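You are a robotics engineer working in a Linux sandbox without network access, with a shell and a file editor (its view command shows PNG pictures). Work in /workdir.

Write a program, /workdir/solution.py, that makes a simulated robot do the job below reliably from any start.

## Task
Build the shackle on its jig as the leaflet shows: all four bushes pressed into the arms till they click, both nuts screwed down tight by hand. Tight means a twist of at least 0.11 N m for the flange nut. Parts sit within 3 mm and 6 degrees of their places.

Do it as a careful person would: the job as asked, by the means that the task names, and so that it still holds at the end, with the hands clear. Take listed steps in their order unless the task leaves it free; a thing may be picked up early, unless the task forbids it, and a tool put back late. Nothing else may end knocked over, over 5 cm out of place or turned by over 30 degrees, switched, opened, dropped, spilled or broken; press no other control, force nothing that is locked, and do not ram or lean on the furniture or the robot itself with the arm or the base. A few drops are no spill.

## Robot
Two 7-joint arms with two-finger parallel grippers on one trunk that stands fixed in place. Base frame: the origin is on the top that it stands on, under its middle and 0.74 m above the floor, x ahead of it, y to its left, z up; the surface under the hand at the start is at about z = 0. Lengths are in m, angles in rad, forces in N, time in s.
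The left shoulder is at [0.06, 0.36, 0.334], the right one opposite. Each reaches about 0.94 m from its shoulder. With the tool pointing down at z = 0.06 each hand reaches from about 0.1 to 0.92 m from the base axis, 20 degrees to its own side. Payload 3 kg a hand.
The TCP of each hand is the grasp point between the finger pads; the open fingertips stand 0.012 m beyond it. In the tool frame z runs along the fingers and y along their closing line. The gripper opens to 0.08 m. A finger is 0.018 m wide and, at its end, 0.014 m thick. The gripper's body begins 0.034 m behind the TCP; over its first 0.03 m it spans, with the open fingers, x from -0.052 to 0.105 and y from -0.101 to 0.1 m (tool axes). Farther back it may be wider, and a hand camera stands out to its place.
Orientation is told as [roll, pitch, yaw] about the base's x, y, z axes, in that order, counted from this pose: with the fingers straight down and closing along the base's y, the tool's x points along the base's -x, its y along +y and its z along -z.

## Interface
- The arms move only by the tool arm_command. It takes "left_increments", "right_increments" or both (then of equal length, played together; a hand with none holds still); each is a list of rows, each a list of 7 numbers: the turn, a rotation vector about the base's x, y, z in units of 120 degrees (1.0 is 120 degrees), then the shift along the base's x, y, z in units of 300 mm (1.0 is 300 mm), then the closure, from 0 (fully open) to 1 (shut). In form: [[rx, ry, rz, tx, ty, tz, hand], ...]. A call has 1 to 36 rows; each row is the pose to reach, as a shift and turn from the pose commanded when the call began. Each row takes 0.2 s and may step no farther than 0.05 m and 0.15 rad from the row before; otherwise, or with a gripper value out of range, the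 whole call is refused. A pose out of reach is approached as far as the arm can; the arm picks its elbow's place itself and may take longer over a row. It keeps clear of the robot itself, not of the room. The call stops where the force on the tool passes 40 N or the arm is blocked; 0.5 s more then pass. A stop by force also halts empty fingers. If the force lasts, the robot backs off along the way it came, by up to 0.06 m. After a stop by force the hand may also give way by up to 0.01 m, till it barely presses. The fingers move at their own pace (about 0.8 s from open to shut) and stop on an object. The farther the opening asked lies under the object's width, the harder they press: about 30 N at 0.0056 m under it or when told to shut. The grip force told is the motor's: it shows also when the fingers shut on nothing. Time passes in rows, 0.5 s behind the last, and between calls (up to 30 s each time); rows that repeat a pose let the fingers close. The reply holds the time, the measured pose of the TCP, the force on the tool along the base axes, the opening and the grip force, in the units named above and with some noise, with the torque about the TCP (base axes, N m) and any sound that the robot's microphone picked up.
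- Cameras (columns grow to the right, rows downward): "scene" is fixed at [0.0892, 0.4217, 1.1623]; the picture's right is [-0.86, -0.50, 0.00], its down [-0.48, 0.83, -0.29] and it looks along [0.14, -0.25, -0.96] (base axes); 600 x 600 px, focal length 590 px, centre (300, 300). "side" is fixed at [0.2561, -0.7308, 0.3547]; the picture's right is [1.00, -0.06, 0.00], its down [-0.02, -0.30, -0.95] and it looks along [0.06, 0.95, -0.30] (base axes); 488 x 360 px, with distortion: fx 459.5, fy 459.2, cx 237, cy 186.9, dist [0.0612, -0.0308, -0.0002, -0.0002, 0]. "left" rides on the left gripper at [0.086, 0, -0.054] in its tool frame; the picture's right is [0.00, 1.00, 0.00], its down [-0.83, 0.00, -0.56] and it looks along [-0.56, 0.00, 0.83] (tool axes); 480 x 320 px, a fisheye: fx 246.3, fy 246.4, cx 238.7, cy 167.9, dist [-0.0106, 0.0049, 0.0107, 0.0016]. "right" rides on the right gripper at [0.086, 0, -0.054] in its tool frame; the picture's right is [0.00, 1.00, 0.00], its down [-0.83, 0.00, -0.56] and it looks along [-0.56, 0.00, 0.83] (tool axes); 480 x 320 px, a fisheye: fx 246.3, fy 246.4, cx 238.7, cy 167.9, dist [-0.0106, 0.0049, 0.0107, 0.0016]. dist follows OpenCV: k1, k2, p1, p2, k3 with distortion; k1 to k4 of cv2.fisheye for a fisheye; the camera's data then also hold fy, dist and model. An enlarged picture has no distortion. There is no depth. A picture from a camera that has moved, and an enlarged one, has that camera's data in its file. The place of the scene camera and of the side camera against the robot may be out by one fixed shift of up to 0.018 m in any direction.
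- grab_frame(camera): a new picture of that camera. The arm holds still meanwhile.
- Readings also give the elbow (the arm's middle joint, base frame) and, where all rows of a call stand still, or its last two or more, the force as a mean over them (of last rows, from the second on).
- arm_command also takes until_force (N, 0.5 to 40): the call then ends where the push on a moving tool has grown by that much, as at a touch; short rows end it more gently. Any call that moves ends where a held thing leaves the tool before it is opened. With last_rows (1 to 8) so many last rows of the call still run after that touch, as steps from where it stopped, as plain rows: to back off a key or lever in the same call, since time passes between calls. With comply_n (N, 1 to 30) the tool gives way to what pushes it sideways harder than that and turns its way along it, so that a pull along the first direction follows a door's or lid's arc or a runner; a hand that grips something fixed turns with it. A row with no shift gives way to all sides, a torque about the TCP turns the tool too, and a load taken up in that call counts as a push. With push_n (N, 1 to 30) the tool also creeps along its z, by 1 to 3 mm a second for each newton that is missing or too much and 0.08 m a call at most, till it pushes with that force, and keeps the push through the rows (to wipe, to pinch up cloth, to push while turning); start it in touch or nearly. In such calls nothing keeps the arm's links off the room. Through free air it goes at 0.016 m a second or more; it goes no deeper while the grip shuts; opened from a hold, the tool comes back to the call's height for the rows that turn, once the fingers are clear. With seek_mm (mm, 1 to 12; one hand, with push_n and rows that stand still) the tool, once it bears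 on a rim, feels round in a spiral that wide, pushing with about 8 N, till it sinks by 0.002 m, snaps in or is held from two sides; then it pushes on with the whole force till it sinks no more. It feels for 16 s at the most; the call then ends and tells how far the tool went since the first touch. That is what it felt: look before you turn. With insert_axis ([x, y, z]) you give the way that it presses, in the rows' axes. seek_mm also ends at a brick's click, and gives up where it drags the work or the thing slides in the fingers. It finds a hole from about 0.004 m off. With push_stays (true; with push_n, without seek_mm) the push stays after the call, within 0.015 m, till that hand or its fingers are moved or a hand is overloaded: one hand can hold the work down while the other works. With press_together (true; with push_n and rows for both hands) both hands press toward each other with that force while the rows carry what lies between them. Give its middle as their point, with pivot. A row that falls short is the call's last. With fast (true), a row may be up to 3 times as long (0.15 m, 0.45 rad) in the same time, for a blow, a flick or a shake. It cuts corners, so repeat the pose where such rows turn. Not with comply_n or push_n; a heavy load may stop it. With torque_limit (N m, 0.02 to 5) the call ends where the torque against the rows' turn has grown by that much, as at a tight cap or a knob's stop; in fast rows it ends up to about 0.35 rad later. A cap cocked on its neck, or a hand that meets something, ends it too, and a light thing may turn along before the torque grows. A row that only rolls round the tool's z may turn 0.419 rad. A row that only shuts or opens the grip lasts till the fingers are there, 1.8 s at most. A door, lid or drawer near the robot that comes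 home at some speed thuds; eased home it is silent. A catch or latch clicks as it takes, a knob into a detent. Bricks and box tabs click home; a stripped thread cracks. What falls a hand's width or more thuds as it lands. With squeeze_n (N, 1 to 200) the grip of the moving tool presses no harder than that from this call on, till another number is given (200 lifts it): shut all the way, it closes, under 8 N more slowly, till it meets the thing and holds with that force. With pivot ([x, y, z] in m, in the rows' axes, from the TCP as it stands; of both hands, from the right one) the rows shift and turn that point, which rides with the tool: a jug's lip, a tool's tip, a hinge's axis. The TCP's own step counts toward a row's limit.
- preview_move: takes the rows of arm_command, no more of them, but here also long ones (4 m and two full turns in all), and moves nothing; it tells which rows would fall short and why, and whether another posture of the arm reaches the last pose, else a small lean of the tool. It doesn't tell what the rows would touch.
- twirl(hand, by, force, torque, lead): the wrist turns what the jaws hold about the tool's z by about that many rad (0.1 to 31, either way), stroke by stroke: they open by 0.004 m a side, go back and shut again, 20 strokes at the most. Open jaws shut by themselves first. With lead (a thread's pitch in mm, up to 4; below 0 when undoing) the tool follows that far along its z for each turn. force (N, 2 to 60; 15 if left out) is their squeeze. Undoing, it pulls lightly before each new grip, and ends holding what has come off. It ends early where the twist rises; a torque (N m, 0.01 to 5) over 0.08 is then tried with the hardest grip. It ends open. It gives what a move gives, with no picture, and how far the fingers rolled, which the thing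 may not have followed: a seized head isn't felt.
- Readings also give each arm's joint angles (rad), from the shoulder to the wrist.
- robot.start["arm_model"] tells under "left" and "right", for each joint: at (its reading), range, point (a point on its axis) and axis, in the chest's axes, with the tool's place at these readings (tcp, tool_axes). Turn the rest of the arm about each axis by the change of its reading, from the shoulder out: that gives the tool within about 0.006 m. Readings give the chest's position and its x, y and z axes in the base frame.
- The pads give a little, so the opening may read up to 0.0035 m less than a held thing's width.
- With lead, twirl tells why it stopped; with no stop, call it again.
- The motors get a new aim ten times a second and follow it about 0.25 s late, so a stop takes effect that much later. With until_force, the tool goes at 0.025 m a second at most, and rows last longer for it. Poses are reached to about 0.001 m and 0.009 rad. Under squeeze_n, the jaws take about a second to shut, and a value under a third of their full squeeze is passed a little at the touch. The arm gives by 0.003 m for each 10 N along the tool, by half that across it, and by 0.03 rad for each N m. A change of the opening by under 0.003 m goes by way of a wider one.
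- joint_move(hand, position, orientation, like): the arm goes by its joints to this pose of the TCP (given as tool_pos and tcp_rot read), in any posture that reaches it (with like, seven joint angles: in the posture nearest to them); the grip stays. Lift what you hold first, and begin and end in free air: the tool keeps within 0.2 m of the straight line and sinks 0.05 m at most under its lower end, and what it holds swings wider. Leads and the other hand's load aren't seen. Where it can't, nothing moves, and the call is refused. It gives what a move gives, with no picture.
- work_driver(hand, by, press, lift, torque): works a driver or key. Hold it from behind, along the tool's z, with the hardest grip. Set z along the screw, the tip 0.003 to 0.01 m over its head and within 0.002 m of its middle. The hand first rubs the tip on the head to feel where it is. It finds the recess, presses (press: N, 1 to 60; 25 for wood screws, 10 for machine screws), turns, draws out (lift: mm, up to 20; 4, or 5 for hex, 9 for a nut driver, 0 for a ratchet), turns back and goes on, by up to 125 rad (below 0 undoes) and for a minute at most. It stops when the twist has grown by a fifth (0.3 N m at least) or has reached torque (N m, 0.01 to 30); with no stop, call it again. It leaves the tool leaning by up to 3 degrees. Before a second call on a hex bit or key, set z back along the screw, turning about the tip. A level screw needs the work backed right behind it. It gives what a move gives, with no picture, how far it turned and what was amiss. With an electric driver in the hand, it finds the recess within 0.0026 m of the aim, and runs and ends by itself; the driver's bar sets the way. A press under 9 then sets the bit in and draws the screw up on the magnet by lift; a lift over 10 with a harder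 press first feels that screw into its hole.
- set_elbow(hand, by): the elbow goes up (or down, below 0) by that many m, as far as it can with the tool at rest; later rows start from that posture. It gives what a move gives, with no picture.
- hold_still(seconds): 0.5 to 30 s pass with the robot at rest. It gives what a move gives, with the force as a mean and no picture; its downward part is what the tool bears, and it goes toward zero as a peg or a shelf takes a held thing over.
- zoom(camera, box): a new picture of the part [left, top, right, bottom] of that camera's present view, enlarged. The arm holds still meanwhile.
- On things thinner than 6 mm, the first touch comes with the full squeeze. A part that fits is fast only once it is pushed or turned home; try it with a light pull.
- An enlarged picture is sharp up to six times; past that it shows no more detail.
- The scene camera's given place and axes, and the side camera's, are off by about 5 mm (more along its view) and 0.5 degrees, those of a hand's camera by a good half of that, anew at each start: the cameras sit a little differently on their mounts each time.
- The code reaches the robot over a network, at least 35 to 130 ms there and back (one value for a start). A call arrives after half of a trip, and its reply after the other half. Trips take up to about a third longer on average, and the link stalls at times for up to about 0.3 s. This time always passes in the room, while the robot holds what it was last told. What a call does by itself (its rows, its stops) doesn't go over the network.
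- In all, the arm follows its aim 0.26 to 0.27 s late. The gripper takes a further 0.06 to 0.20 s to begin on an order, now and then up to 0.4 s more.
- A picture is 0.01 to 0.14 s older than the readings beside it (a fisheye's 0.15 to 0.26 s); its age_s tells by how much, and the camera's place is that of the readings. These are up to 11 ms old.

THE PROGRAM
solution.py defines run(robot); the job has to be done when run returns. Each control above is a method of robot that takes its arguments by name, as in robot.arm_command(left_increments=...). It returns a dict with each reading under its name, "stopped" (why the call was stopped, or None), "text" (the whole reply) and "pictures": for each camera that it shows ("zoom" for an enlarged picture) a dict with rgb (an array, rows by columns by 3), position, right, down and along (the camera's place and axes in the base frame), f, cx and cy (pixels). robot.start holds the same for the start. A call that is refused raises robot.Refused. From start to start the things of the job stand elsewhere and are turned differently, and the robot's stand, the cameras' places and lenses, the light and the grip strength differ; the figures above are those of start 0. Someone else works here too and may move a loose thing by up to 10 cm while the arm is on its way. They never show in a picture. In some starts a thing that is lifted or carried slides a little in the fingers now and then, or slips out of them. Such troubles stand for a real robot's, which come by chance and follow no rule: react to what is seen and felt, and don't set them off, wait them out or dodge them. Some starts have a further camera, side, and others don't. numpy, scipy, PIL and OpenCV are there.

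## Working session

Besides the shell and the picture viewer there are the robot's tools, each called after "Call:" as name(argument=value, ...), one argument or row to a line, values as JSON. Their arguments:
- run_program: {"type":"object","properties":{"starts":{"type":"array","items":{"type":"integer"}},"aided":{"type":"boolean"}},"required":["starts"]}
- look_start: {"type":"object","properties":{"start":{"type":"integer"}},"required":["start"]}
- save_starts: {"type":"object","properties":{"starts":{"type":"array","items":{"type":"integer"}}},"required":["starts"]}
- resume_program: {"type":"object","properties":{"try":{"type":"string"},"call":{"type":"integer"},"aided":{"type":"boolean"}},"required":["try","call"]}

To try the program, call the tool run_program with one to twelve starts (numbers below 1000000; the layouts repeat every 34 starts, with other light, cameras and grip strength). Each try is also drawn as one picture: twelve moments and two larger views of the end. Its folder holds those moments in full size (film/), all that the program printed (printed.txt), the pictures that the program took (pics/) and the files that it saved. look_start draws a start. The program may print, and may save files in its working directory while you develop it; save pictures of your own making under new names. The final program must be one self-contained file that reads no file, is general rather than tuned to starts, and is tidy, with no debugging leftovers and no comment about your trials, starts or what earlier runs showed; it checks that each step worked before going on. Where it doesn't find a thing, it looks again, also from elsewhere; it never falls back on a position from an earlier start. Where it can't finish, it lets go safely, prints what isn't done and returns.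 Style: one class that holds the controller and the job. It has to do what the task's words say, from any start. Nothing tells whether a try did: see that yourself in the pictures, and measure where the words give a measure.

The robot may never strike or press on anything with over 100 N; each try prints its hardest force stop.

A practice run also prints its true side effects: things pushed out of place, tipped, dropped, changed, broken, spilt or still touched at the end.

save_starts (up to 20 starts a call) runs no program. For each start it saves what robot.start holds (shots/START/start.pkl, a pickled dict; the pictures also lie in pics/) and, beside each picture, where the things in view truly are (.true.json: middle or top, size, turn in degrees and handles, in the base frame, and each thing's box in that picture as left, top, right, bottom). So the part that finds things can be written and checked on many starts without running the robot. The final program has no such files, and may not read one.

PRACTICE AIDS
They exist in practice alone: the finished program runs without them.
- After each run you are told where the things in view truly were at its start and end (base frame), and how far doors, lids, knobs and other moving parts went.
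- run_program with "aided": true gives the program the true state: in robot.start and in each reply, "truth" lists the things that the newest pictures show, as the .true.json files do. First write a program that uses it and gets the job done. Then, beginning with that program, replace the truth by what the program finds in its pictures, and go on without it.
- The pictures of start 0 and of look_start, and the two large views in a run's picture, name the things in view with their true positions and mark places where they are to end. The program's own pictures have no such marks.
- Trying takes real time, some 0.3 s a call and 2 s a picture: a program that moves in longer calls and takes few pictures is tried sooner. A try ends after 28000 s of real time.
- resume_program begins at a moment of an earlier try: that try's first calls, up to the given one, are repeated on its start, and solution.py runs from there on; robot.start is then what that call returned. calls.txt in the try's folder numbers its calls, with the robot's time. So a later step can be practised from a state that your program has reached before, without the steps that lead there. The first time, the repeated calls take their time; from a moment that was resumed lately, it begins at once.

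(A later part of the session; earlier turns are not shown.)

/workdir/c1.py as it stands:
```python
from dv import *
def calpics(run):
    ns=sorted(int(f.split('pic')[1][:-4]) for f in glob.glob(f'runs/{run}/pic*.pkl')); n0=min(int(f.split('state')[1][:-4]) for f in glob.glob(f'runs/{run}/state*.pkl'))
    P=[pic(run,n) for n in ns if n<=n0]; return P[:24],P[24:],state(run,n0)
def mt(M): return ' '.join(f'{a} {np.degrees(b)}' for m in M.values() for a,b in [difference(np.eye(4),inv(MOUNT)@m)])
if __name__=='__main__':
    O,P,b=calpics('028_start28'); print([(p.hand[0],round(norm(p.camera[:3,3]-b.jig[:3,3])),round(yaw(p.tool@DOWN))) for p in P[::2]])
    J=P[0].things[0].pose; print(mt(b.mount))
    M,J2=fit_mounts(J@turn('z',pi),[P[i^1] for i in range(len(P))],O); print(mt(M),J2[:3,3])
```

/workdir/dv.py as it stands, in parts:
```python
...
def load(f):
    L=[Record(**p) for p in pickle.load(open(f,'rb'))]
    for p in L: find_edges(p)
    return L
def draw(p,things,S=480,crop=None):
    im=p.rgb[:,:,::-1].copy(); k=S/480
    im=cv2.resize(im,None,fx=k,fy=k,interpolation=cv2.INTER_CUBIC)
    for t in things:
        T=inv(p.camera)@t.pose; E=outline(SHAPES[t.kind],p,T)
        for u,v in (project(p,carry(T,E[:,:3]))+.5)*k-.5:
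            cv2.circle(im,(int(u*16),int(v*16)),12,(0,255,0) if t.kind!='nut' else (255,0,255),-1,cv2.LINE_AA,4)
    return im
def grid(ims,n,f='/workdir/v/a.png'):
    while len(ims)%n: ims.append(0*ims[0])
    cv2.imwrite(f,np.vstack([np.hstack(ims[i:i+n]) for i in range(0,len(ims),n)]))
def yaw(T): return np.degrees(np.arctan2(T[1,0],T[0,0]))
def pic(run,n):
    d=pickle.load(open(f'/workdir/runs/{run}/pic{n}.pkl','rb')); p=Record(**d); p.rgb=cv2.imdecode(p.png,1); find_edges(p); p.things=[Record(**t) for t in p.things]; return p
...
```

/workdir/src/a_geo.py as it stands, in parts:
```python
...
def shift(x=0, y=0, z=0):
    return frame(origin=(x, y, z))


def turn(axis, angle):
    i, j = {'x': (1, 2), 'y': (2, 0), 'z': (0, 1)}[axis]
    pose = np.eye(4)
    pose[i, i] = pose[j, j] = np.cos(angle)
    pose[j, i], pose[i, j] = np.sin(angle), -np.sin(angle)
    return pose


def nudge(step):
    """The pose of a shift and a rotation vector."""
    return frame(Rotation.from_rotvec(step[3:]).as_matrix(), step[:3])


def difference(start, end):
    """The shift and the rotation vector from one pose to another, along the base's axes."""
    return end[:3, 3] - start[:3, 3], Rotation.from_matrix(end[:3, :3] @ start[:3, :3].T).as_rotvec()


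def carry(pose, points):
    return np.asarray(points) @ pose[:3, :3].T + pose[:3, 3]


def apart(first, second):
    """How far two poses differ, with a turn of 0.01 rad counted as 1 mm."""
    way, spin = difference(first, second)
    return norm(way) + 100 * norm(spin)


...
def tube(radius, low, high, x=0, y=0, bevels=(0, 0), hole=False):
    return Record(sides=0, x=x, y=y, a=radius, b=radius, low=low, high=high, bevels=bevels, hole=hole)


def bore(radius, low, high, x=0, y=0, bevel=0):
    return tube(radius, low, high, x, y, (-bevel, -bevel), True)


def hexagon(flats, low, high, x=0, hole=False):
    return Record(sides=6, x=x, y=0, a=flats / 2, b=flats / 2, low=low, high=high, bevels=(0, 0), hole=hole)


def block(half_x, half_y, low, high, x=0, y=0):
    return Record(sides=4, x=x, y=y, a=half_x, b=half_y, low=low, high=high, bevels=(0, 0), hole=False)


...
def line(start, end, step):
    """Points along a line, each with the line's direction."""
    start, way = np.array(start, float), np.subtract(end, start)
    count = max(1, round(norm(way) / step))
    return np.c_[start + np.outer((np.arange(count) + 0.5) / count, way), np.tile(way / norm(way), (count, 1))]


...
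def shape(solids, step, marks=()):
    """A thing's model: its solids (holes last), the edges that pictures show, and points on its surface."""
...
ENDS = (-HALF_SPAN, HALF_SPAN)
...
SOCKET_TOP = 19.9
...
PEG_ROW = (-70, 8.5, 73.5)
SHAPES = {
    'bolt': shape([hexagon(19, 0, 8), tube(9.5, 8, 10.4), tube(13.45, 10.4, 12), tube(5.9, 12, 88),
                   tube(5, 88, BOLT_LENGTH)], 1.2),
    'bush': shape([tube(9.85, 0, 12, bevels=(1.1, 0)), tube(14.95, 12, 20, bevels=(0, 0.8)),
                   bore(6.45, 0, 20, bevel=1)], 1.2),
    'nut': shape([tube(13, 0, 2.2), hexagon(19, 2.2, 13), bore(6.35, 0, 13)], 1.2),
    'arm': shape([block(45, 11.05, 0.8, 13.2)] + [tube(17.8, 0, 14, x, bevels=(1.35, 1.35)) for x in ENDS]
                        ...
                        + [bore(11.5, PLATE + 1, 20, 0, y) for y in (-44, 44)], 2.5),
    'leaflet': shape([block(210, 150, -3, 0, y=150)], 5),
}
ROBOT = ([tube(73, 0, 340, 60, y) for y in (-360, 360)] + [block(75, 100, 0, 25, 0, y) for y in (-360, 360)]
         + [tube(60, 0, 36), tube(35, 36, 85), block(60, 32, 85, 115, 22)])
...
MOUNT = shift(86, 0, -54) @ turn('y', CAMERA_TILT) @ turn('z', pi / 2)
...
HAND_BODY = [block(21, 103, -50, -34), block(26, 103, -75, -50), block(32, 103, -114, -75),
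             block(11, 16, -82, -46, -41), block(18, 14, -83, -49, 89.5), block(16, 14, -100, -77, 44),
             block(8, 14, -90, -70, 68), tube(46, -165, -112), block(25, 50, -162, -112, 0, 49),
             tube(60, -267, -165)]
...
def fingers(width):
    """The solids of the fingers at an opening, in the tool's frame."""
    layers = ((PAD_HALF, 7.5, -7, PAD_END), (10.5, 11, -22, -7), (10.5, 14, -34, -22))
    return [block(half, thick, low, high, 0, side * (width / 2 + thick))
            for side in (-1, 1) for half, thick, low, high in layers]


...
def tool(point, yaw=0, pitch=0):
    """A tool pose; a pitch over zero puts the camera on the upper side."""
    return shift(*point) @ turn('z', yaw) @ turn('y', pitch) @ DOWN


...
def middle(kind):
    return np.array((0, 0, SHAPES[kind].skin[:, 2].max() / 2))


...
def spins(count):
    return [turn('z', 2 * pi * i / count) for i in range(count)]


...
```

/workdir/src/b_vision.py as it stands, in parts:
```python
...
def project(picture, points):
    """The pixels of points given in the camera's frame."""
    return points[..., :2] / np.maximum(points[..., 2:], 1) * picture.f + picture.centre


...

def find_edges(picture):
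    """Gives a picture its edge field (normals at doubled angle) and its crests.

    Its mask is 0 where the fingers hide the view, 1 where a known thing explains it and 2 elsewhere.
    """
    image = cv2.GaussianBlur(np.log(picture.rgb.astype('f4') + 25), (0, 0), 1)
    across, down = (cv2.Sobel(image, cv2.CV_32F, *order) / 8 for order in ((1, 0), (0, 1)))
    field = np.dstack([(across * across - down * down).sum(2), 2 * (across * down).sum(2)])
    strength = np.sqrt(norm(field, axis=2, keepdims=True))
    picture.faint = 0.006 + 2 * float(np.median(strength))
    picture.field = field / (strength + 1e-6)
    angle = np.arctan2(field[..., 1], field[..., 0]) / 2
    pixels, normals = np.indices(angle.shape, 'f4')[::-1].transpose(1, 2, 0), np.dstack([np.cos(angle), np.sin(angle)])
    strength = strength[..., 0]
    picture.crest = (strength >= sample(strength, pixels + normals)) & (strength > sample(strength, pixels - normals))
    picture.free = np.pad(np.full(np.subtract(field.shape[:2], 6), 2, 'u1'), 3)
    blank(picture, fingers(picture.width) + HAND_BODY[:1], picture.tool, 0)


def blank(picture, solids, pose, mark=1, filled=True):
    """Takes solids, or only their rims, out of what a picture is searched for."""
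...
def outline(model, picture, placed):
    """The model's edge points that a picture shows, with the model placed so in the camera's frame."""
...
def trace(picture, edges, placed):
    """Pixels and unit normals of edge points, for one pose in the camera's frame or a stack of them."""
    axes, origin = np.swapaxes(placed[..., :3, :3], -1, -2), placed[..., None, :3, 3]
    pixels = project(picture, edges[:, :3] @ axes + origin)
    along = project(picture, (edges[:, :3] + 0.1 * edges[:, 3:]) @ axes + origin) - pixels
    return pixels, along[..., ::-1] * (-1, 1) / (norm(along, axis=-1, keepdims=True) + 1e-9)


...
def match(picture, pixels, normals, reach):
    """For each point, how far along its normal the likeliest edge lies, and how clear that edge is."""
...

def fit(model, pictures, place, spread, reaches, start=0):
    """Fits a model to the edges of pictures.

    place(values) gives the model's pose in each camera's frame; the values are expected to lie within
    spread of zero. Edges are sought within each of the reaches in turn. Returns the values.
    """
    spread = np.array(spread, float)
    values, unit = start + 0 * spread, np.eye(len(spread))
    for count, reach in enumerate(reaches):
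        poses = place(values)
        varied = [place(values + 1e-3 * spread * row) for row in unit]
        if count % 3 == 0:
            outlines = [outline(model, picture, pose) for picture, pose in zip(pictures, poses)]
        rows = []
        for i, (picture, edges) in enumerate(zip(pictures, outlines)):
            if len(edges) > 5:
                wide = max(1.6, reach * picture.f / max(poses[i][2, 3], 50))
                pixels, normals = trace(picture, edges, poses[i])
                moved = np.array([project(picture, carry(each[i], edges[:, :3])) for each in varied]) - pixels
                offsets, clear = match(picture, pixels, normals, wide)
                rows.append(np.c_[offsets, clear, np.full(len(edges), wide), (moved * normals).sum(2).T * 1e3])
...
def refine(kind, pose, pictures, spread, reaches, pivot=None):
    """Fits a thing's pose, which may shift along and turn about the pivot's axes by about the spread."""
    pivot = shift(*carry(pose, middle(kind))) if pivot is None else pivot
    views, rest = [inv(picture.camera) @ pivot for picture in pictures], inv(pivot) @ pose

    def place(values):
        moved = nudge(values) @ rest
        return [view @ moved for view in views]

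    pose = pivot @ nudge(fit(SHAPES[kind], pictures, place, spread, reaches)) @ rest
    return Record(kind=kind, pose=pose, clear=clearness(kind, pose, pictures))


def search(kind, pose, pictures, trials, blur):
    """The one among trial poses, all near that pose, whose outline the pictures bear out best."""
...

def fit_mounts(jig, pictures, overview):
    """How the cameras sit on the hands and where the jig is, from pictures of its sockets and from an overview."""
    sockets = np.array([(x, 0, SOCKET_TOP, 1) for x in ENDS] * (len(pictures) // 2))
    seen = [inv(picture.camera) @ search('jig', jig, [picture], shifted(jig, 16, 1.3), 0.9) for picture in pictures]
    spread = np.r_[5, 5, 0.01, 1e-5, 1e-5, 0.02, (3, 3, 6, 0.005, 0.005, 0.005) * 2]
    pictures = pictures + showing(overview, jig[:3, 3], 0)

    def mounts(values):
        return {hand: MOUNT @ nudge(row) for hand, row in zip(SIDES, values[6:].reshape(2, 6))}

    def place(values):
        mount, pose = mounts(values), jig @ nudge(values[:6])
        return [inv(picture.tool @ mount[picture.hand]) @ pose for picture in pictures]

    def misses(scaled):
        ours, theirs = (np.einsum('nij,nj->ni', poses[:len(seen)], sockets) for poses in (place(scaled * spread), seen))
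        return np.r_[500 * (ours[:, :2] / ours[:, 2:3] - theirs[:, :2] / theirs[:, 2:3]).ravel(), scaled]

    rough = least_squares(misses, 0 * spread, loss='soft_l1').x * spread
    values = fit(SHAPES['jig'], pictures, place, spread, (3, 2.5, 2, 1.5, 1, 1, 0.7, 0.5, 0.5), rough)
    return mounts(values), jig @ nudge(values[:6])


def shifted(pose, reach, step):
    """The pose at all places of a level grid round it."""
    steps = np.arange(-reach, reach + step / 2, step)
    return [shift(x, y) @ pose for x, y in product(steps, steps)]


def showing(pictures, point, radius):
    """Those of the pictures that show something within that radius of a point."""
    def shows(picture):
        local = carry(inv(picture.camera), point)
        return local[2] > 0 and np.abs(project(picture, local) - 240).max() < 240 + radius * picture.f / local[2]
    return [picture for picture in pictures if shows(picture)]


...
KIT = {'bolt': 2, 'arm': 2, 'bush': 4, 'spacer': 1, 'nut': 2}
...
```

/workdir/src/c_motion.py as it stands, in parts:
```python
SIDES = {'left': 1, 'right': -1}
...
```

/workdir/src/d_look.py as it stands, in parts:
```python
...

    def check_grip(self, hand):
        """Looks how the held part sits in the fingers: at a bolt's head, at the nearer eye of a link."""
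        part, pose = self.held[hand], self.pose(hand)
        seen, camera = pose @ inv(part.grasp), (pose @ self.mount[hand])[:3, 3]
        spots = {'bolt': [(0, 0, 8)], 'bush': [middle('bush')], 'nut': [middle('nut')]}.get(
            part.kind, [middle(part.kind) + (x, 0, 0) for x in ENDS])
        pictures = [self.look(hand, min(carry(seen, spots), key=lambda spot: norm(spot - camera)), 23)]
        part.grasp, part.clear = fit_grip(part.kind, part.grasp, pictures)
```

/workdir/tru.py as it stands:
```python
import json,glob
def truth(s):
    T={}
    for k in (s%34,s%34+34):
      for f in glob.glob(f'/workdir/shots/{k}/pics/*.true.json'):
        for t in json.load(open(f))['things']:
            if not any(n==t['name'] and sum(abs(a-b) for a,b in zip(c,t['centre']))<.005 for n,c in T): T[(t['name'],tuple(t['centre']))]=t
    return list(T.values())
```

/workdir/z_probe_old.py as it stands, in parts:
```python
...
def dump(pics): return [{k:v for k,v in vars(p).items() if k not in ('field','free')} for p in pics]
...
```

```bash
cd /workdir && python - <<'E'
s=open('src/b_vision.py').read()
s=s.replace('''def find_edges(picture):
    """Gives a picture its edge field (normals at doubled angle) and its crests.

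    Its mask is 0 where the fingers hide the view, 1 where a known thing explains it and 2 elsewhere.
    """''','''def find_edges(picture, without_hand=True):
    """Gives a picture its edge field (normals at doubled angle) and its crests.

    Its mask is 0 where the hand hides the view, 1 where a known thing explains it and 2 elsewhere.
    """''')
s=s.replace('''    blank(picture, fingers(picture.width) + HAND_BODY[:1], picture.tool, 0)
''','''    blank(picture, (fingers(picture.width) + HAND_BODY[:1]) * without_hand, picture.tool, 0)
    return picture
''')
s=s.replace('''def fit(model, pictures, place, spread, reaches, start=0):
    """Fits a model to the edges of pictures.

    place(values) gives the model's pose in each camera's frame; the values are expected to lie within
''','''def fit(kinds, pictures, place, spread, reaches, start=0):
    """Fits things, one for each picture, to the edges of the pictures.

    place(values) gives the thing's pose in each camera's frame; the values are expected to lie within
''')
s=s.replace("outlines = [outline(model, picture, pose) for picture, pose in zip(pictures, poses)]","outlines = [outline(SHAPES[kind], picture, pose) for kind, picture, pose in zip(kinds, pictures, poses)]")
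s=s.replace("nudge(fit(SHAPES[kind], pictures, place, spread, reaches))","nudge(fit([kind] * len(pictures), pictures, place, spread, reaches))")
a=s.index("def fit_mounts("); b=s.index("def shifted(pose")
s=s[:a]+'''def fit_mounts(jig, pictures, overview):
    """How the cameras sit on the hands and where the jig is.

    The pictures show the jig's two sockets in turn; those of the overview show the finger pads too.
    """
    sockets = np.array([(x, 0, SOCKET_TOP, 1) for x in ENDS] * (len(pictures) // 2))
    seen = [inv(picture.camera) @ search('jig', jig, [picture], shifted(jig, 16, 1.3), 0.9) for picture in pictures]
    spread = np.r_[5, 5, 0.01, 1e-5, 1e-5, 0.02, (3, 3, 6, 0.005, 0.005, 0.005) * 2]
    pictures = pictures + showing(overview, jig[:3, 3], 0)
    pads = [(find_edges(Record(**vars(picture)), False), spin @ shift(y=picture.width / 2))
            for picture, spin in product(overview, spins(2))
            if showing([picture], carry(picture.tool @ spin, (0, picture.width / 2, 0)), -5)]

    def mounts(values):
        return {hand: MOUNT @ nudge(row) for hand, row in zip(SIDES, values[6:].reshape(2, 6))}

    def place(values):
        mount, pose = mounts(values), jig @ nudge(values[:6])
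        return ([inv(picture.tool @ mount[picture.hand]) @ pose for picture in pictures]
                + [inv(mount[picture.hand]) @ pad for picture, pad in pads])

    def misses(scaled):
        ours, theirs = (np.einsum('nij,nj->ni', poses[:len(seen)], sockets) for poses in (place(scaled * spread), seen))
        return np.r_[500 * (ours[:, :2] / ours[:, 2:3] - theirs[:, :2] / theirs[:, 2:3]).ravel(), scaled]

    values, kinds = least_squares(misses, 0 * spread, loss='soft_l1').x * spread, ['jig'] * len(pictures)
    values = fit(kinds, pictures, place, spread, (3, 2.5, 2, 1.5, 1), values)
    values = fit(kinds + ['pad'] * len(pads), pictures + [picture for picture, _ in pads], place, spread,
                 (3, 2.5, 2, 1.5, 1, 1, 0.7, 0.5, 0.5), values)
    return mounts(values), jig @ nudge(values[:6])


'''+s[b:]
open('src/b_vision.py','w').write(s)
s=open('src/a_geo.py').read()
s=s.replace("""    'leaflet': shape([block(210, 150, -3, 0, y=150)], 5),
""","""    'leaflet': shape([block(210, 150, -3, 0, y=150)], 5),
    'pad': shape([block(8.75, 4.75, -5.3, 9.3, y=4.75)], 0.5),
""")
open('src/a_geo.py','w').write(s)
E
cat > c2.py <<'E'
from c1 import *
O,P,b=calpics('028_start33'); ims=[]
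for p in O[:4]+O[12:16]:
    for sp in spins(2):
        p.camera=p.tool@b.mount[p.hand]
        if showing([p],carry(p.tool@sp,(0,p.width/2,0)),-5):
            find_edges(p,False); T=p.tool@sp@shift(y=p.width/2); im=draw(p,[Record(kind='pad',pose=T)],1440); u,v=project(p,carry(inv(p.camera)@T,(0,4,2)))*3
            ims.append(cv2.getRectSubPix(im,(560,560),(float(u),float(v)))); print(p.width,p.f)
grid(ims,2)
E
python c2.py
```

```text
80.0 541.9
80.0 539.7
80.4 543.6
80.4 541.4
```

View /workdir/v/a.png

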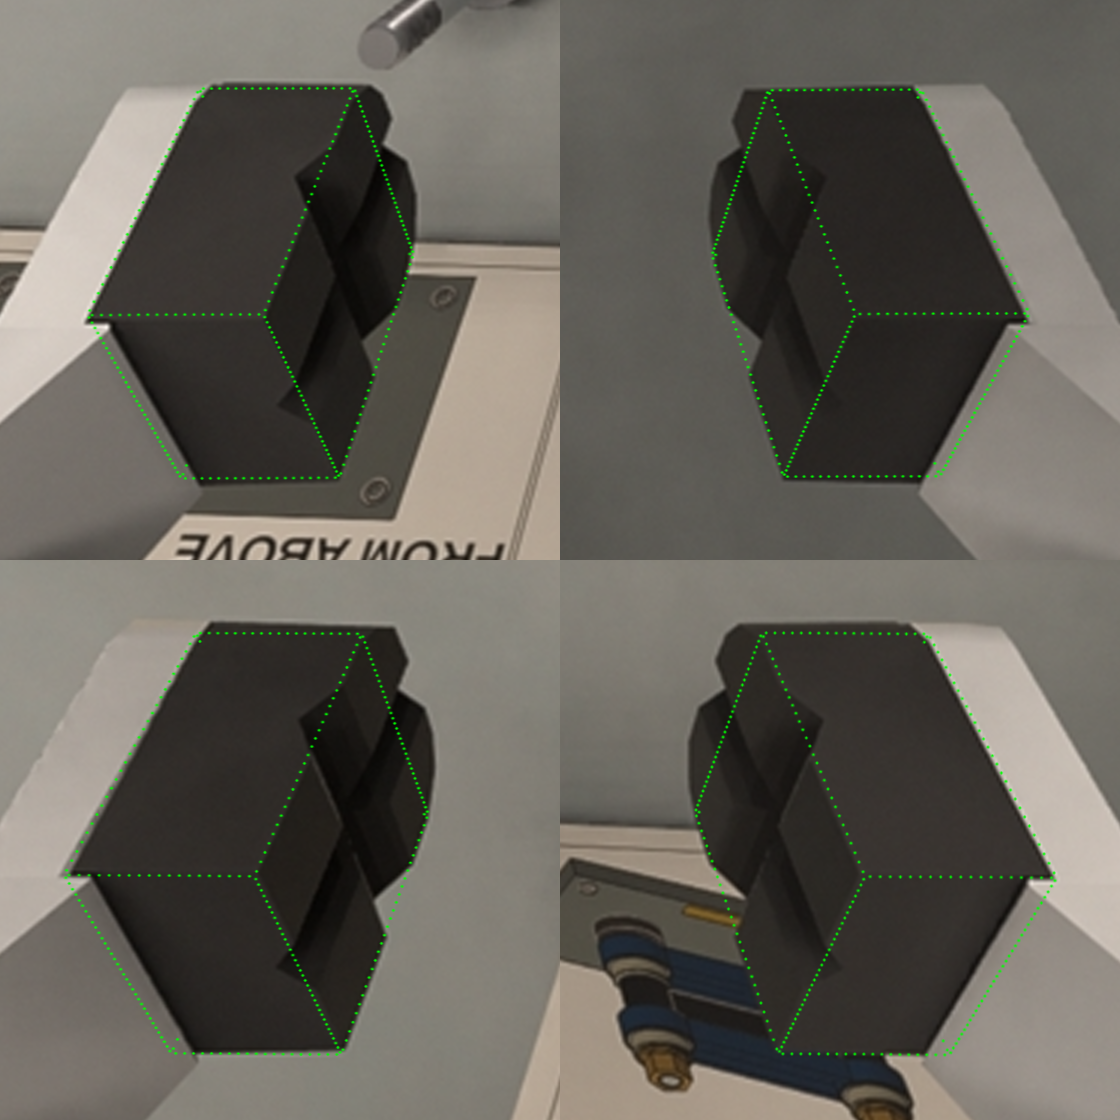

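```bash
cd /workdir && python - <<'E'
s=open('src/b_vision.py').read()
s=s.replace('''    pads = [(find_edges(Record(**vars(picture)), False), spin @ shift(y=picture.width / 2))
            for picture, spin in product(overview, spins(2))
            if showing([picture], carry(picture.tool @ spin, (0, picture.width / 2, 0)), -5)]
''','''    pads = [(find_edges(Record(**vars(picture)), False), np.diag((1, side, 1, 1)) @ shift(y=picture.width / 2))
            for picture, side in product(overview, (-1, 1))
            if showing([picture], carry(picture.tool, (0, side * picture.width / 2, 0)), -5)]
''')
open('src/b_vision.py','w').write(s)
E
cat > c3.py <<'E'
from c1 import *
def pad(w): return [((8.75,w[0],-5),(8.75,w[0],8)),((8.75,.5,w[1]),(8.75,8.5,w[1])),((-8.75,.5,w[2]),(-8.75,7.5,w[2])),((-8,w[3],-5.3),(8,w[3],-5.3)),((-8.75,w[4],-5),(-8.75,w[4],0))]
def mk(L): return Record(solids=[],edges=np.vstack([line(a,b,.3) for a,b in L]))
w=np.array((9.5,9.8,-5.4,8.2,0.)); D=[]
for s in (8,28,33,2,20,1):
    O,P,b=calpics(f'028_start{s}'); J=P[0].things[0].pose
    if s==28: J=J@turn('z',pi); P=[P[i^1] for i in range(len(P))]
    SHAPES['pad']=Record(solids=[],edges=line((0,0,0),(1,0,0),1)); M,J2=fit_mounts(J,P,O); print(s,mt(M),J2[:2,3],yaw(J2).round(2))
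    for h in SIDES:
        rows=[]
        for p,side in product([p for p in O if p.hand==h],(-1,1)):
            if not showing([p],carry(p.tool,(0,side*40,0)),-5): continue
            q=find_edges(Record(**vars(p)),False); T=inv(M[h])@np.diag((1,side,1,1))@shift(y=p.width/2); r=[]
            for i in range(5):
                E=mk(pad(w)[i:i+1]).edges; px,n=trace(q,E,T); o,c=match(q,px,n,6); e=((trace(q,mk(pad(w+.1)[i:i+1]).edges,T)[0]-px)*n).sum(1)/.1
                r.append(np.median(o/e))
            rows.append([side]+r)
        rows=np.array(rows); a,c=(np.median(rows[rows[:,0]==k,1:],0) for k in (-1,1)); print('   ',h[0],(a+c)/2,'lat',(c-a)[[0,3,4]]/2); D.append((a+c)/2)
print(w+np.mean(D,0),np.std(D,0))
E
python c3.py
```

```text
8 [ 1.01 -0.5   3.16] [0.38 0.01 0.05] [ 2.59 -3.3  -1.9 ] [ 0.07 -0.16 -0.3 ] [299.96 199.72] 90.02
    l [-0.48 -0.57 -0.24  0.32 -0.17] lat [0.25 0.26 0.28]
    r [0.51 0.52 0.27 0.16 0.37] lat [0.55 0.09 0.58]
28 [ 4.2  -2.89 -2.05] [ 0.12 -0.34  0.03] [ 1.82 -0.06 10.49] [ 0.08 -0.02 -0.12] [300.29  49.77] 89.99
    l [-0.22  0.62  0.74 -0.54 -0.1 ] lat [0.4  0.42 0.45]
    r [-0.72 -0.58 -0.12 -0.29 -0.74] lat [ 0.28 -0.22 -0.18]
33 [ 0.74 -4.7  -3.88] [0.07 0.23 0.07] [ 0.57 -1.22  2.15] [ 0.44 -0.31 -0.2 ] [300.05 -99.89] 89.95
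    l [-0.49 -0.28 -0.12  0.1  -0.28] lat [-0.01  0.01  0.02]
    r [-0.17 -0.14 -0.15  0.37 -0.15] lat [-0.01 -0.01 -0.05]
2 [-1.71  1.14  1.03] [ 0.34 -0.06 -0.17] [ 3.46 -1.    3.4 ] [0.07 0.22 0.42] [ 300.02 -200.07] 90.02
    l [-0.05 -0.44 -0.33  0.35  0.02] lat [-0.24  0.17 -0.23]
    r [-0.06  0.28  0.24  0.06 -0.03] lat [0.21 0.13 0.19]
20 [-0.59  0.36 -2.45] [ 0.05 -0.05 -0.02] [ 1.84 -0.66 -3.67] [-0.17 -0.06 -0.12] [300.07 -99.97] 89.95
    l [0.1  0.08 0.2  0.3  0.22] lat [0.12 0.14 0.13]
    r [ 0.27 -0.24 -0.23  0.09  0.25] lat [0.09 0.02 0.08]
1 [1.68 0.   4.55] [-0.02  0.   -0.31] [2.13 2.9  1.46] [-0.07 -0.39 -0.35] [249.98  49.74] 90.0
    l [ 0.14 -0.28 -0.21  0.15  0.2 ] lat [0.2  0.19 0.21]
    r [ 0.08 -0.43 -0.38  0.48  0.06] lat [0.5  0.08 0.48]
[ 9.41  9.68 -5.43  8.33 -0.03] [0.33 0.39 0.31 0.28 0.29]
```

```bash
cd /workdir && python - <<'E'
s=open('src/a_geo.py').read()
s=s.replace("""    'pad': shape([block(8.75, 4.75, -5.3, 9.3, y=4.75)], 0.5),
""","""    'pad': Record(solids=[], edges=np.vstack([line(*ends, 0.4) for ends in PAD_EDGES])),
""")
s=s.replace("""SHAPES = {
""","""PAD_EDGES = (((8.75, 9.4, -5), (8.75, 9.4, 8)), ((8.75, 0.5, 9.7), (8.75, 8.5, 9.7)), ((-8, 8.35, -5.3), (8, 8.35, -5.3)),
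             ((-8.75, 0.5, -5.45), (-8.75, 7.5, -5.45)), ((-8.75, 0, -5), (-8.75, 0, 0)))
SHAPES = {
""")
open('src/a_geo.py','w').write(s)
E
cat > c4.py <<'E'
from c1 import *
for s in (8,28,33,2,20,1):
    run=f'028_start{s}'; O,P,b=calpics(run); J=P[0].things[0].pose; t=time.time()
    M,J2=fit_mounts(J,P,O); print(s,mt(M),J2[:2,3],yaw(J2).round(2),round(time.time()-t))
    if s==28:
        M,J2=fit_mounts(J@turn('z',pi),[P[i^1] for i in range(len(P))],O); print(s,mt(M),J2[:2,3],yaw(J2).round(2))
    pickle.dump((M,J2),open(f'runs/{run}/cal.pkl','wb'))
E
python c4.py
```

```text
8 [ 0.69 -1.12  3.1 ] [0.28 0.05 0.06] [ 2.01 -2.22 -1.23] [ 0.3  -0.08 -0.12] [300.09 199.77] 89.89 4
28 [ 3.58 -2.4  -2.8 ] [ 0.21 -0.24  0.02] [ 1.99 -1.36  9.32] [-0.12 -0.06 -0.2 ] [300.1   49.97] -89.97 3
28 [ 3.54 -2.43 -2.82] [ 0.2  -0.22  0.01] [ 2.05 -1.4   9.42] [-0.12 -0.06 -0.18] [300.13  49.96] 90.04
33 [ 0.77 -5.23 -4.17] [-0.02  0.22  0.08] [ 0.54 -1.39  2.31] [ 0.41 -0.29 -0.22] [300.02 -99.94] 89.95 4
2 [-1.33  0.9   1.48] [ 0.29 -0.12 -0.14] [ 3.27 -0.81  3.33] [0.11 0.24 0.45] [ 300.02 -200.1 ] 89.98 3
20 [-0.85  0.66 -2.2 ] [ 0.11  0.   -0.07] [ 1.6  -0.48 -2.84] [-0.14  0.04 -0.1 ] [ 300.09 -100.03] 90.05 3
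1 [1.33 0.05 5.22] [-0.    0.08 -0.32] [1.4  2.75 2.15] [-0.1  -0.24 -0.32] [249.95  49.79] 90.01 3
```

```bash
cd /workdir && cat > n1.py <<'E'
from dv import *
import re
def lines(run,pat): return [(int(l.split()[0][1:]),l) for l in open(f'runs/{run}/log.txt') if re.search(pat,l) and l[0]=='#']
def cpic(run,n):
    p=pic(run,n); M,J=pickle.load(open(f'runs/{run}/cal.pkl','rb')); p.camera=p.tool@M[p.hand]; p.J=J; return p
def resid(model,T,p):
    E=outline(model,p,T)
    if len(E)<6: return 0,0
    px,n=trace(p,E,T); s=p.f/norm(carry(T,E[:,:3]),axis=1); o,c=match(p,px,n,max(1.6,.6*np.median(s))); return (c*np.exp(-(o/s/.2)**2)).sum(),len(E)
if __name__=='__main__':
  D=[]
  for s in (8,1):
    run=f'028_start{s}'
    for n,l in lines(run,'inspect nut.*lean0.*clear0.[678]'):
        p=cpic(run,n); xyz=np.array(re.search(r'\[(.*?)\]',l)[1].split(),float); yw=float(re.search(r'yaw(\S+)',l)[1]); D.append((p,shift(*xyz[:2],round(xyz[2]))@turn('z',radians(yw))))
  def nut(w): return shape([tube(w[0],0,w[1]),hexagon(w[2],w[1],w[3]),bore(w[4],0,w[3])],1.2)
  w=np.array((13,2.2,19,13,6.35))
  for it in range(3):
    SHAPES['nut']=nut(w); D=[(p,refine('nut',T,[p],(1,1,.01,1e-4,1e-4,.05),(1,.7,.5,.4,.3)).pose) for p,T in D]
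    for i in range(5):
        sc=[]
        for d in (-.4,-.2,-.1,0,.1,.2,.4):
            u=w.copy(); u[i]+=d; m=nut(u); a=np.sum([resid(m,inv(p.camera)@T,p) for p,T in D],0); sc.append((a[0]/a[1],d))
        w[i]+=max(sc)[1]
    print(len(D),w,max(sc)[0])
  SHAPES['nut']=nut(w); ims=[]
  for p,T in D[1:8:3]:
    for th in ([],[Record(kind='nut',pose=T)]):
        im=draw(p,th,960); u,v=project(p,carry(inv(p.camera)@T,(0,0,6)))*2; ims.append(cv2.getRectSubPix(im,(500,500),(float(u),float(v))))
  grid(ims[::2]+ims[1::2],3)
E
python n1.py
```

```text
12 [13.    1.8  19.   13.    6.35] 0.5992437900900721
12 [13.    1.6  19.   13.    6.35] 0.6464381120081935
12 [13.    1.6  19.   13.    6.35] 0.6500655954324489
```

View /workdir/v/a.png

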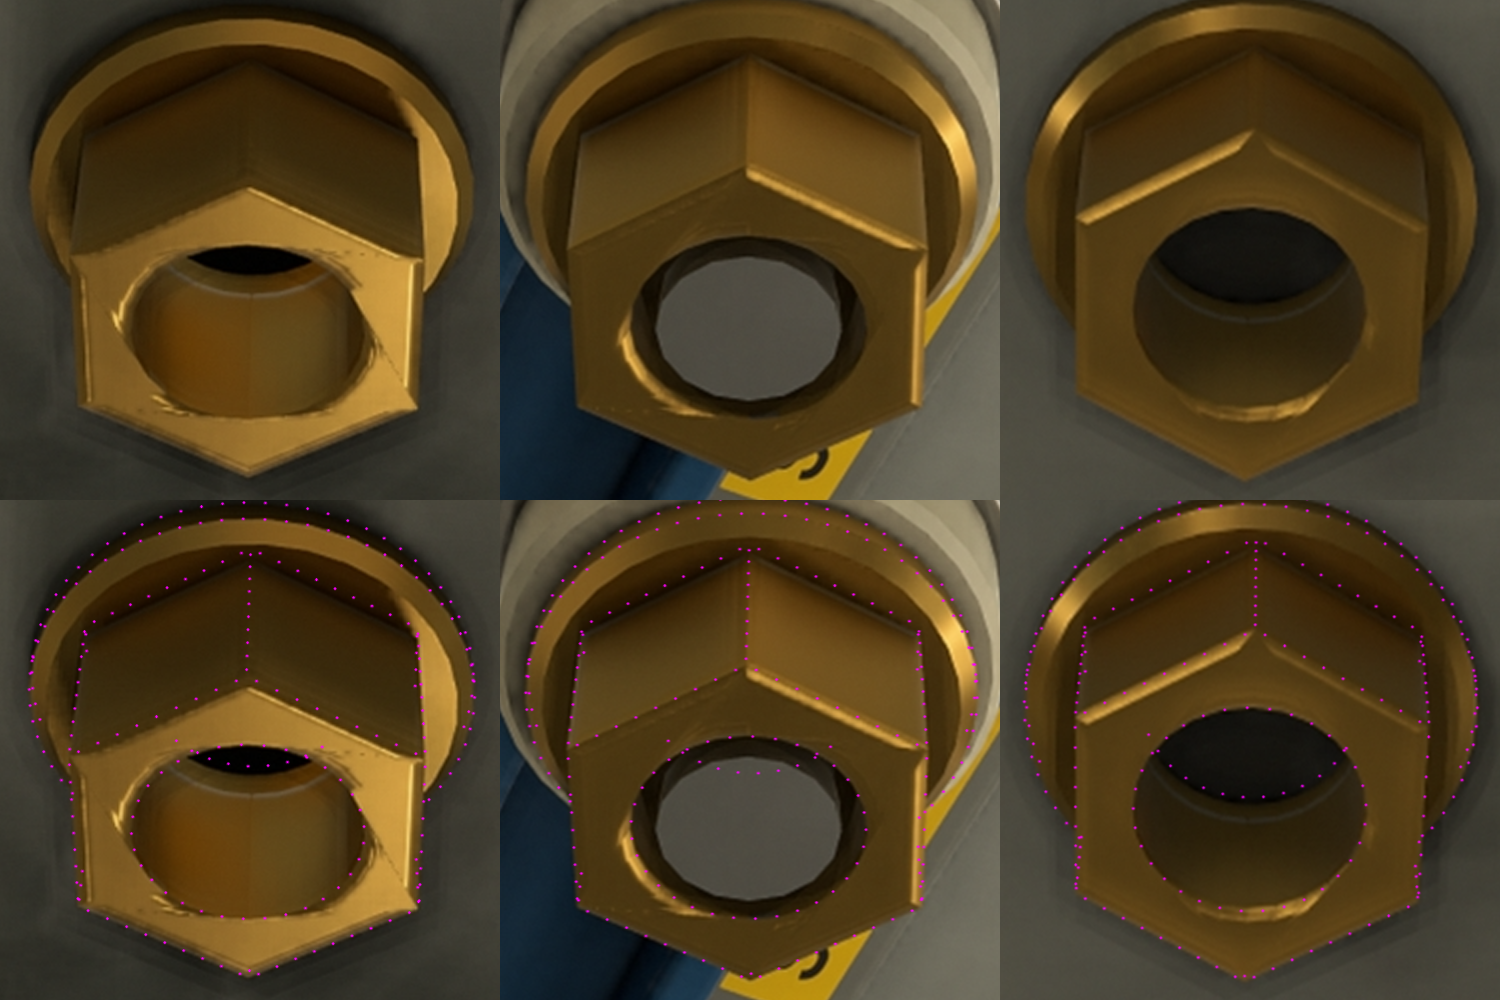

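```bash
cd /workdir && sed -i 's/  def nut(w): return .*/  def nut(w): return shape([tube(w[0],w[5],w[1]),hexagon(w[2],w[1],w[3]),bore(w[4],0,w[3])],1.2)/; s/w=np.array((13,2.2,19,13,6.35))/w=np.array((13,3.,19,13,6.35,1.2))/; s/for i in range(5)/for i in range(6)/; s/(500,500)/(500,540)/; s/D\[1:8:3\]/D[1:8:3][:2]/; s/ims\[1::2\],3)/ims[1::2],2)/' n1.py && python n1.py
```

```text
12 [12.9   2.6  19.   13.    6.35  1.1 ] 0.5408975894214527
12 [12.9   2.6  19.   13.    6.35  1.2 ] 0.561500126511371
12 [12.9   2.6  19.   13.    6.35  1.2 ] 0.5618039815575481
```

View /workdir/v/a.png

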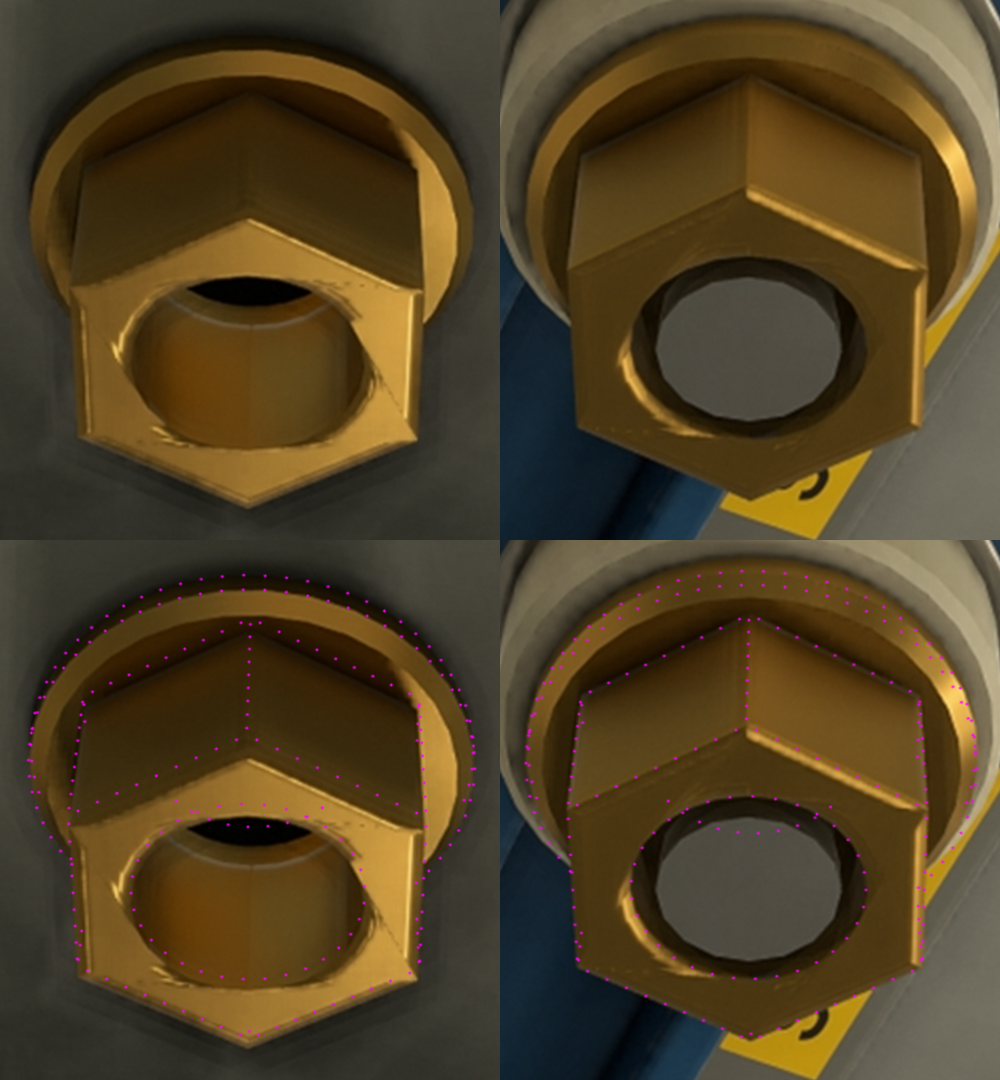

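```bash
cd /workdir && sed -i 's/tube(w\[0\],w\[5\],w\[1\])/tube(w[0],0,w[1],bevels=(0,w[5]))/; s/6.35,1.2))/6.35,1.))/' n1.py && python n1.py
```

```text
12 [12.9   2.8  19.   13.2   6.35  1.  ] 0.6766114452595765
12 [12.9   2.8  19.   13.2   6.35  1.  ] 0.6943754349289537
12 [12.9   2.8  19.   13.2   6.35  1.  ] 0.6945529802125684
```

```bash
cd /workdir && sed -i "s/shape(\[tube(13, 0, 2.2), hexagon(19, 2.2, 13), bore(6.35, 0, 13)\], 1.2)/shape([tube(12.95, 0, 2.8, bevels=(0, 1)), hexagon(19, 2.8, 13), bore(6.35, 0, 13)], 1.2)/" src/a_geo.py && cat > n2.py <<'E'
from n1 import *
for s in (8,28,33,2,20,1):
    run=f'028_start{s}'; out=[]
    for n,l in lines(run,'check_grip'):
        p=cpic(run,n); t=min((t for t in p.things if t.kind in KIT),key=lambda t:norm(carry(t.pose,middle(t.kind))-p.tool[:3,3]))
        if s==28 and n>170: continue
        g0=inv(t.pose)@p.tool; hand=p.tool; steps=np.arange(-8,8.1,.8); kind=t.kind
        slides=[hand@shift(x,0,z)@turn('y',a)@inv(g0) for x,z,a in product(steps,steps,radians(range(-12,13,3)))]
        f=lambda pose,play: refine(kind,pose,[p],(play,0.4,play/2,0.004,0.02*play,0.004),(2,1.5,1,0.7,0.5,0.4,0.3),hand)
        A,B=f(t.pose,1),f(search(kind,t.pose,[p],slides,.6),10)
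        d=lambda r:(lambda a,b:f'{a[0]:.1f},{a[1]:.1f},{a[2]:.1f},r{np.degrees(b[1]):.0f}/{r.clear:.2f}')(*difference(np.eye(4),inv(hand)@r.pose@g0))
        out.append(f'{kind[:2]}{n} {d(A)}'+(f' [{d(B)}]' if apart(A.pose,B.pose)>2.5 else ''))
    print(s,' | '.join(out).replace('0.','.'))
E
python n2.py; for s in 8 33 2 20 1; do grep -A3 "put_on" runs/028_start$s/log.txt | grep inspect | sed 's/.*inspect //;s/\[.*d\[/[/;s/  */ /g;s/clear//' | tr '\n' ' '; echo; done
```

```text
8 bo118 -.3,.0,-.0,r-0/.41 | bo143 -.1,-.1,-.0,r-0/.39 | ar171 -.9,.2,.3,r0/.38 | bu200 .1,.1,-.0,r-0/.47 | bu234 -.8,-.0,.1,r-0/.49 | sp273 -.2,.1,.1,r0/.24 [-.5,.0,1.7,r1/.30] | ar304 .4,.2,.1,r0/.36 | bu329 .5,.1,-.3,r-0/.50 | nu482 -.3,.1,-.5,r-0/.54 [-.7,.0,.0,r-2/.54] | bu554 -.7,-.0,-.3,r0/.50 | nu587 -.3,.0,-.3,r0/.57 | nu681 .4,.1,.2,r1/.50
28 bo117 .4,-.1,.0,r0/.47 | bo142 .5,-.0,-.1,r0/.45 | ar168 .5,-.1,.2,r0/.38
33 bo110 .3,-.1,-.0,r-0/.40 | bo135 .3,-.0,.1,r0/.42 | ar163 -.2,.1,.1,r0/.38 | bu188 -.2,-.0,.1,r-0/.47 | bu224 -.5,-.0,.1,r0/.46 [-2.2,-.1,1.6,r2/.47] | sp261 -.3,.0,.1,r-0/.32 | ar288 -.2,.3,.0,r0/.35
2 bo110 .2,.1,.1,r-0/.41 [-1.3,.1,.0,r1/.40] | bo194 .3,-.1,.1,r-0/.41 | ar222 -.4,-.0,.2,r-0/.37 | bu251 -.1,.0,.2,r-0/.49 | bu284 -.2,-.0,.4,r0/.49
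20 sp118 .5,.0,.2,r-1/.29 | bo142 .1,-.1,.2,r-0/.45 [.3,-.1,1.5,r-1/.46] | bo173 .4,-.0,.2,r1/.13 [-6.5,.1,-3.9,r12/.15] | bo207 .1,-.0,.1,r0/.15 [-1.0,-.1,2.8,r-3/.25] | ar243 -.6,-.0,.7,r-0/.38 | bu271 .2,.1,-.2,r0/.43 | bu316 -.7,.0,.0,r0/.45 | sp348 .1,.1,-.3,r1/.29 | ar373 -.3,-.1,.1,r-0/.37 | bu472 -.7,.0,.2,r0/.49
1 sp126 .0,.0,.2,r0/.27 | bo149 .0,-.0,.1,r0/.43 [-.6,-.0,1.6,r-1/.44] | bo175 -.3,.0,-.0,r-0/.39 | ar272 -.4,-.0,.2,r0/.37 | bu299 -1.2,-.0,.1,r0/.46 | bu336 -.7,-.0,-.0,r0/.42 | sp370 .1,-.1,.1,r-1/.34 | ar466 .0,-.1,.0,r-0/.33 [-.2,-.2,1.3,r1/.36] | bu562 -.0,.0,.2,r0/.49 | bu606 -.5,.0,.1,r1/.48 | bu620 -.2,-.1,.1,r-0/.49 | nu652 .5,-.0,-.2,r0/.52
bolt [-0.74 0.08 0. ] 0.36 bolt [ 0.29 0.86 -0.02] 0.37 arm [-0.28 -0.31 0.02] 0.33 bush [ 0.58 -0.12 0.02] 0.38 bush [ 5.09 5.6 -0. ] 0.22 spacer [0.07 0.31 0.17] 0.32 arm [ 0.23 0.06 -0.02] 0.39 bush [-0.12 -0.07 0. ] 0.45 bush [-0.75 1.21 0. ] 0.44 
bolt [ 0.8 -0.06 -0. ] 0.43 bolt [ 0.59 0.44 -0.01] 0.42 arm [-0.37 -0.07 0.02] 0.36 bush [-0.75 -0.6 0.01] 0.41 bush [-0.57 -1.57 0.02] 0.28 spacer [-0.15 -0.49 0.49] 0.30 arm [-0.02 -0.64 0.02] 0.35 
bolt [ 0.28 -0.09 -0. ] 0.39 bolt [ 0.42 0.39 -0. ] 0.41 arm [0.23 0.02 0.01] 0.37 bush [-1.26 0.18 0.01] 0.38 bush [-0.54 -0.34 0.02] 0.38 
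bolt [-1.1 -0.16 -0.01] 0.44 bolt [-0.54 -0.47 -0.01] 0.46 arm [0.12 0.78 0.01] 0.33 bush [-0.69 -1.07 0. ] 0.30 bush [-0.17 0.32 0.01] 0.42 spacer [ 0.92 -0.44 -0.05] 0.23 arm [ 0.02 -0.36 0.02] 0.38 bush [ 0.92 -0.28 0.01] 0.40 
bolt [-0.42 0.41 -0.01] 0.43 bolt [-0.53 0.34 -0.01] 0.40 arm [1.29 0.46 0.03] 0.36 bush [-3.49 4.96 -0. ] 0.23 bush [-3.41 -5.5 0. ] 0.25 spacer [0.59 0.01 0.2 ] 0.30 arm [-0.26 0.26 0. ] 0.39 bush [ 3.08 -0.86 -0. ] 0.27 bush [-1.32 0.52 0.01] 0.45 
```

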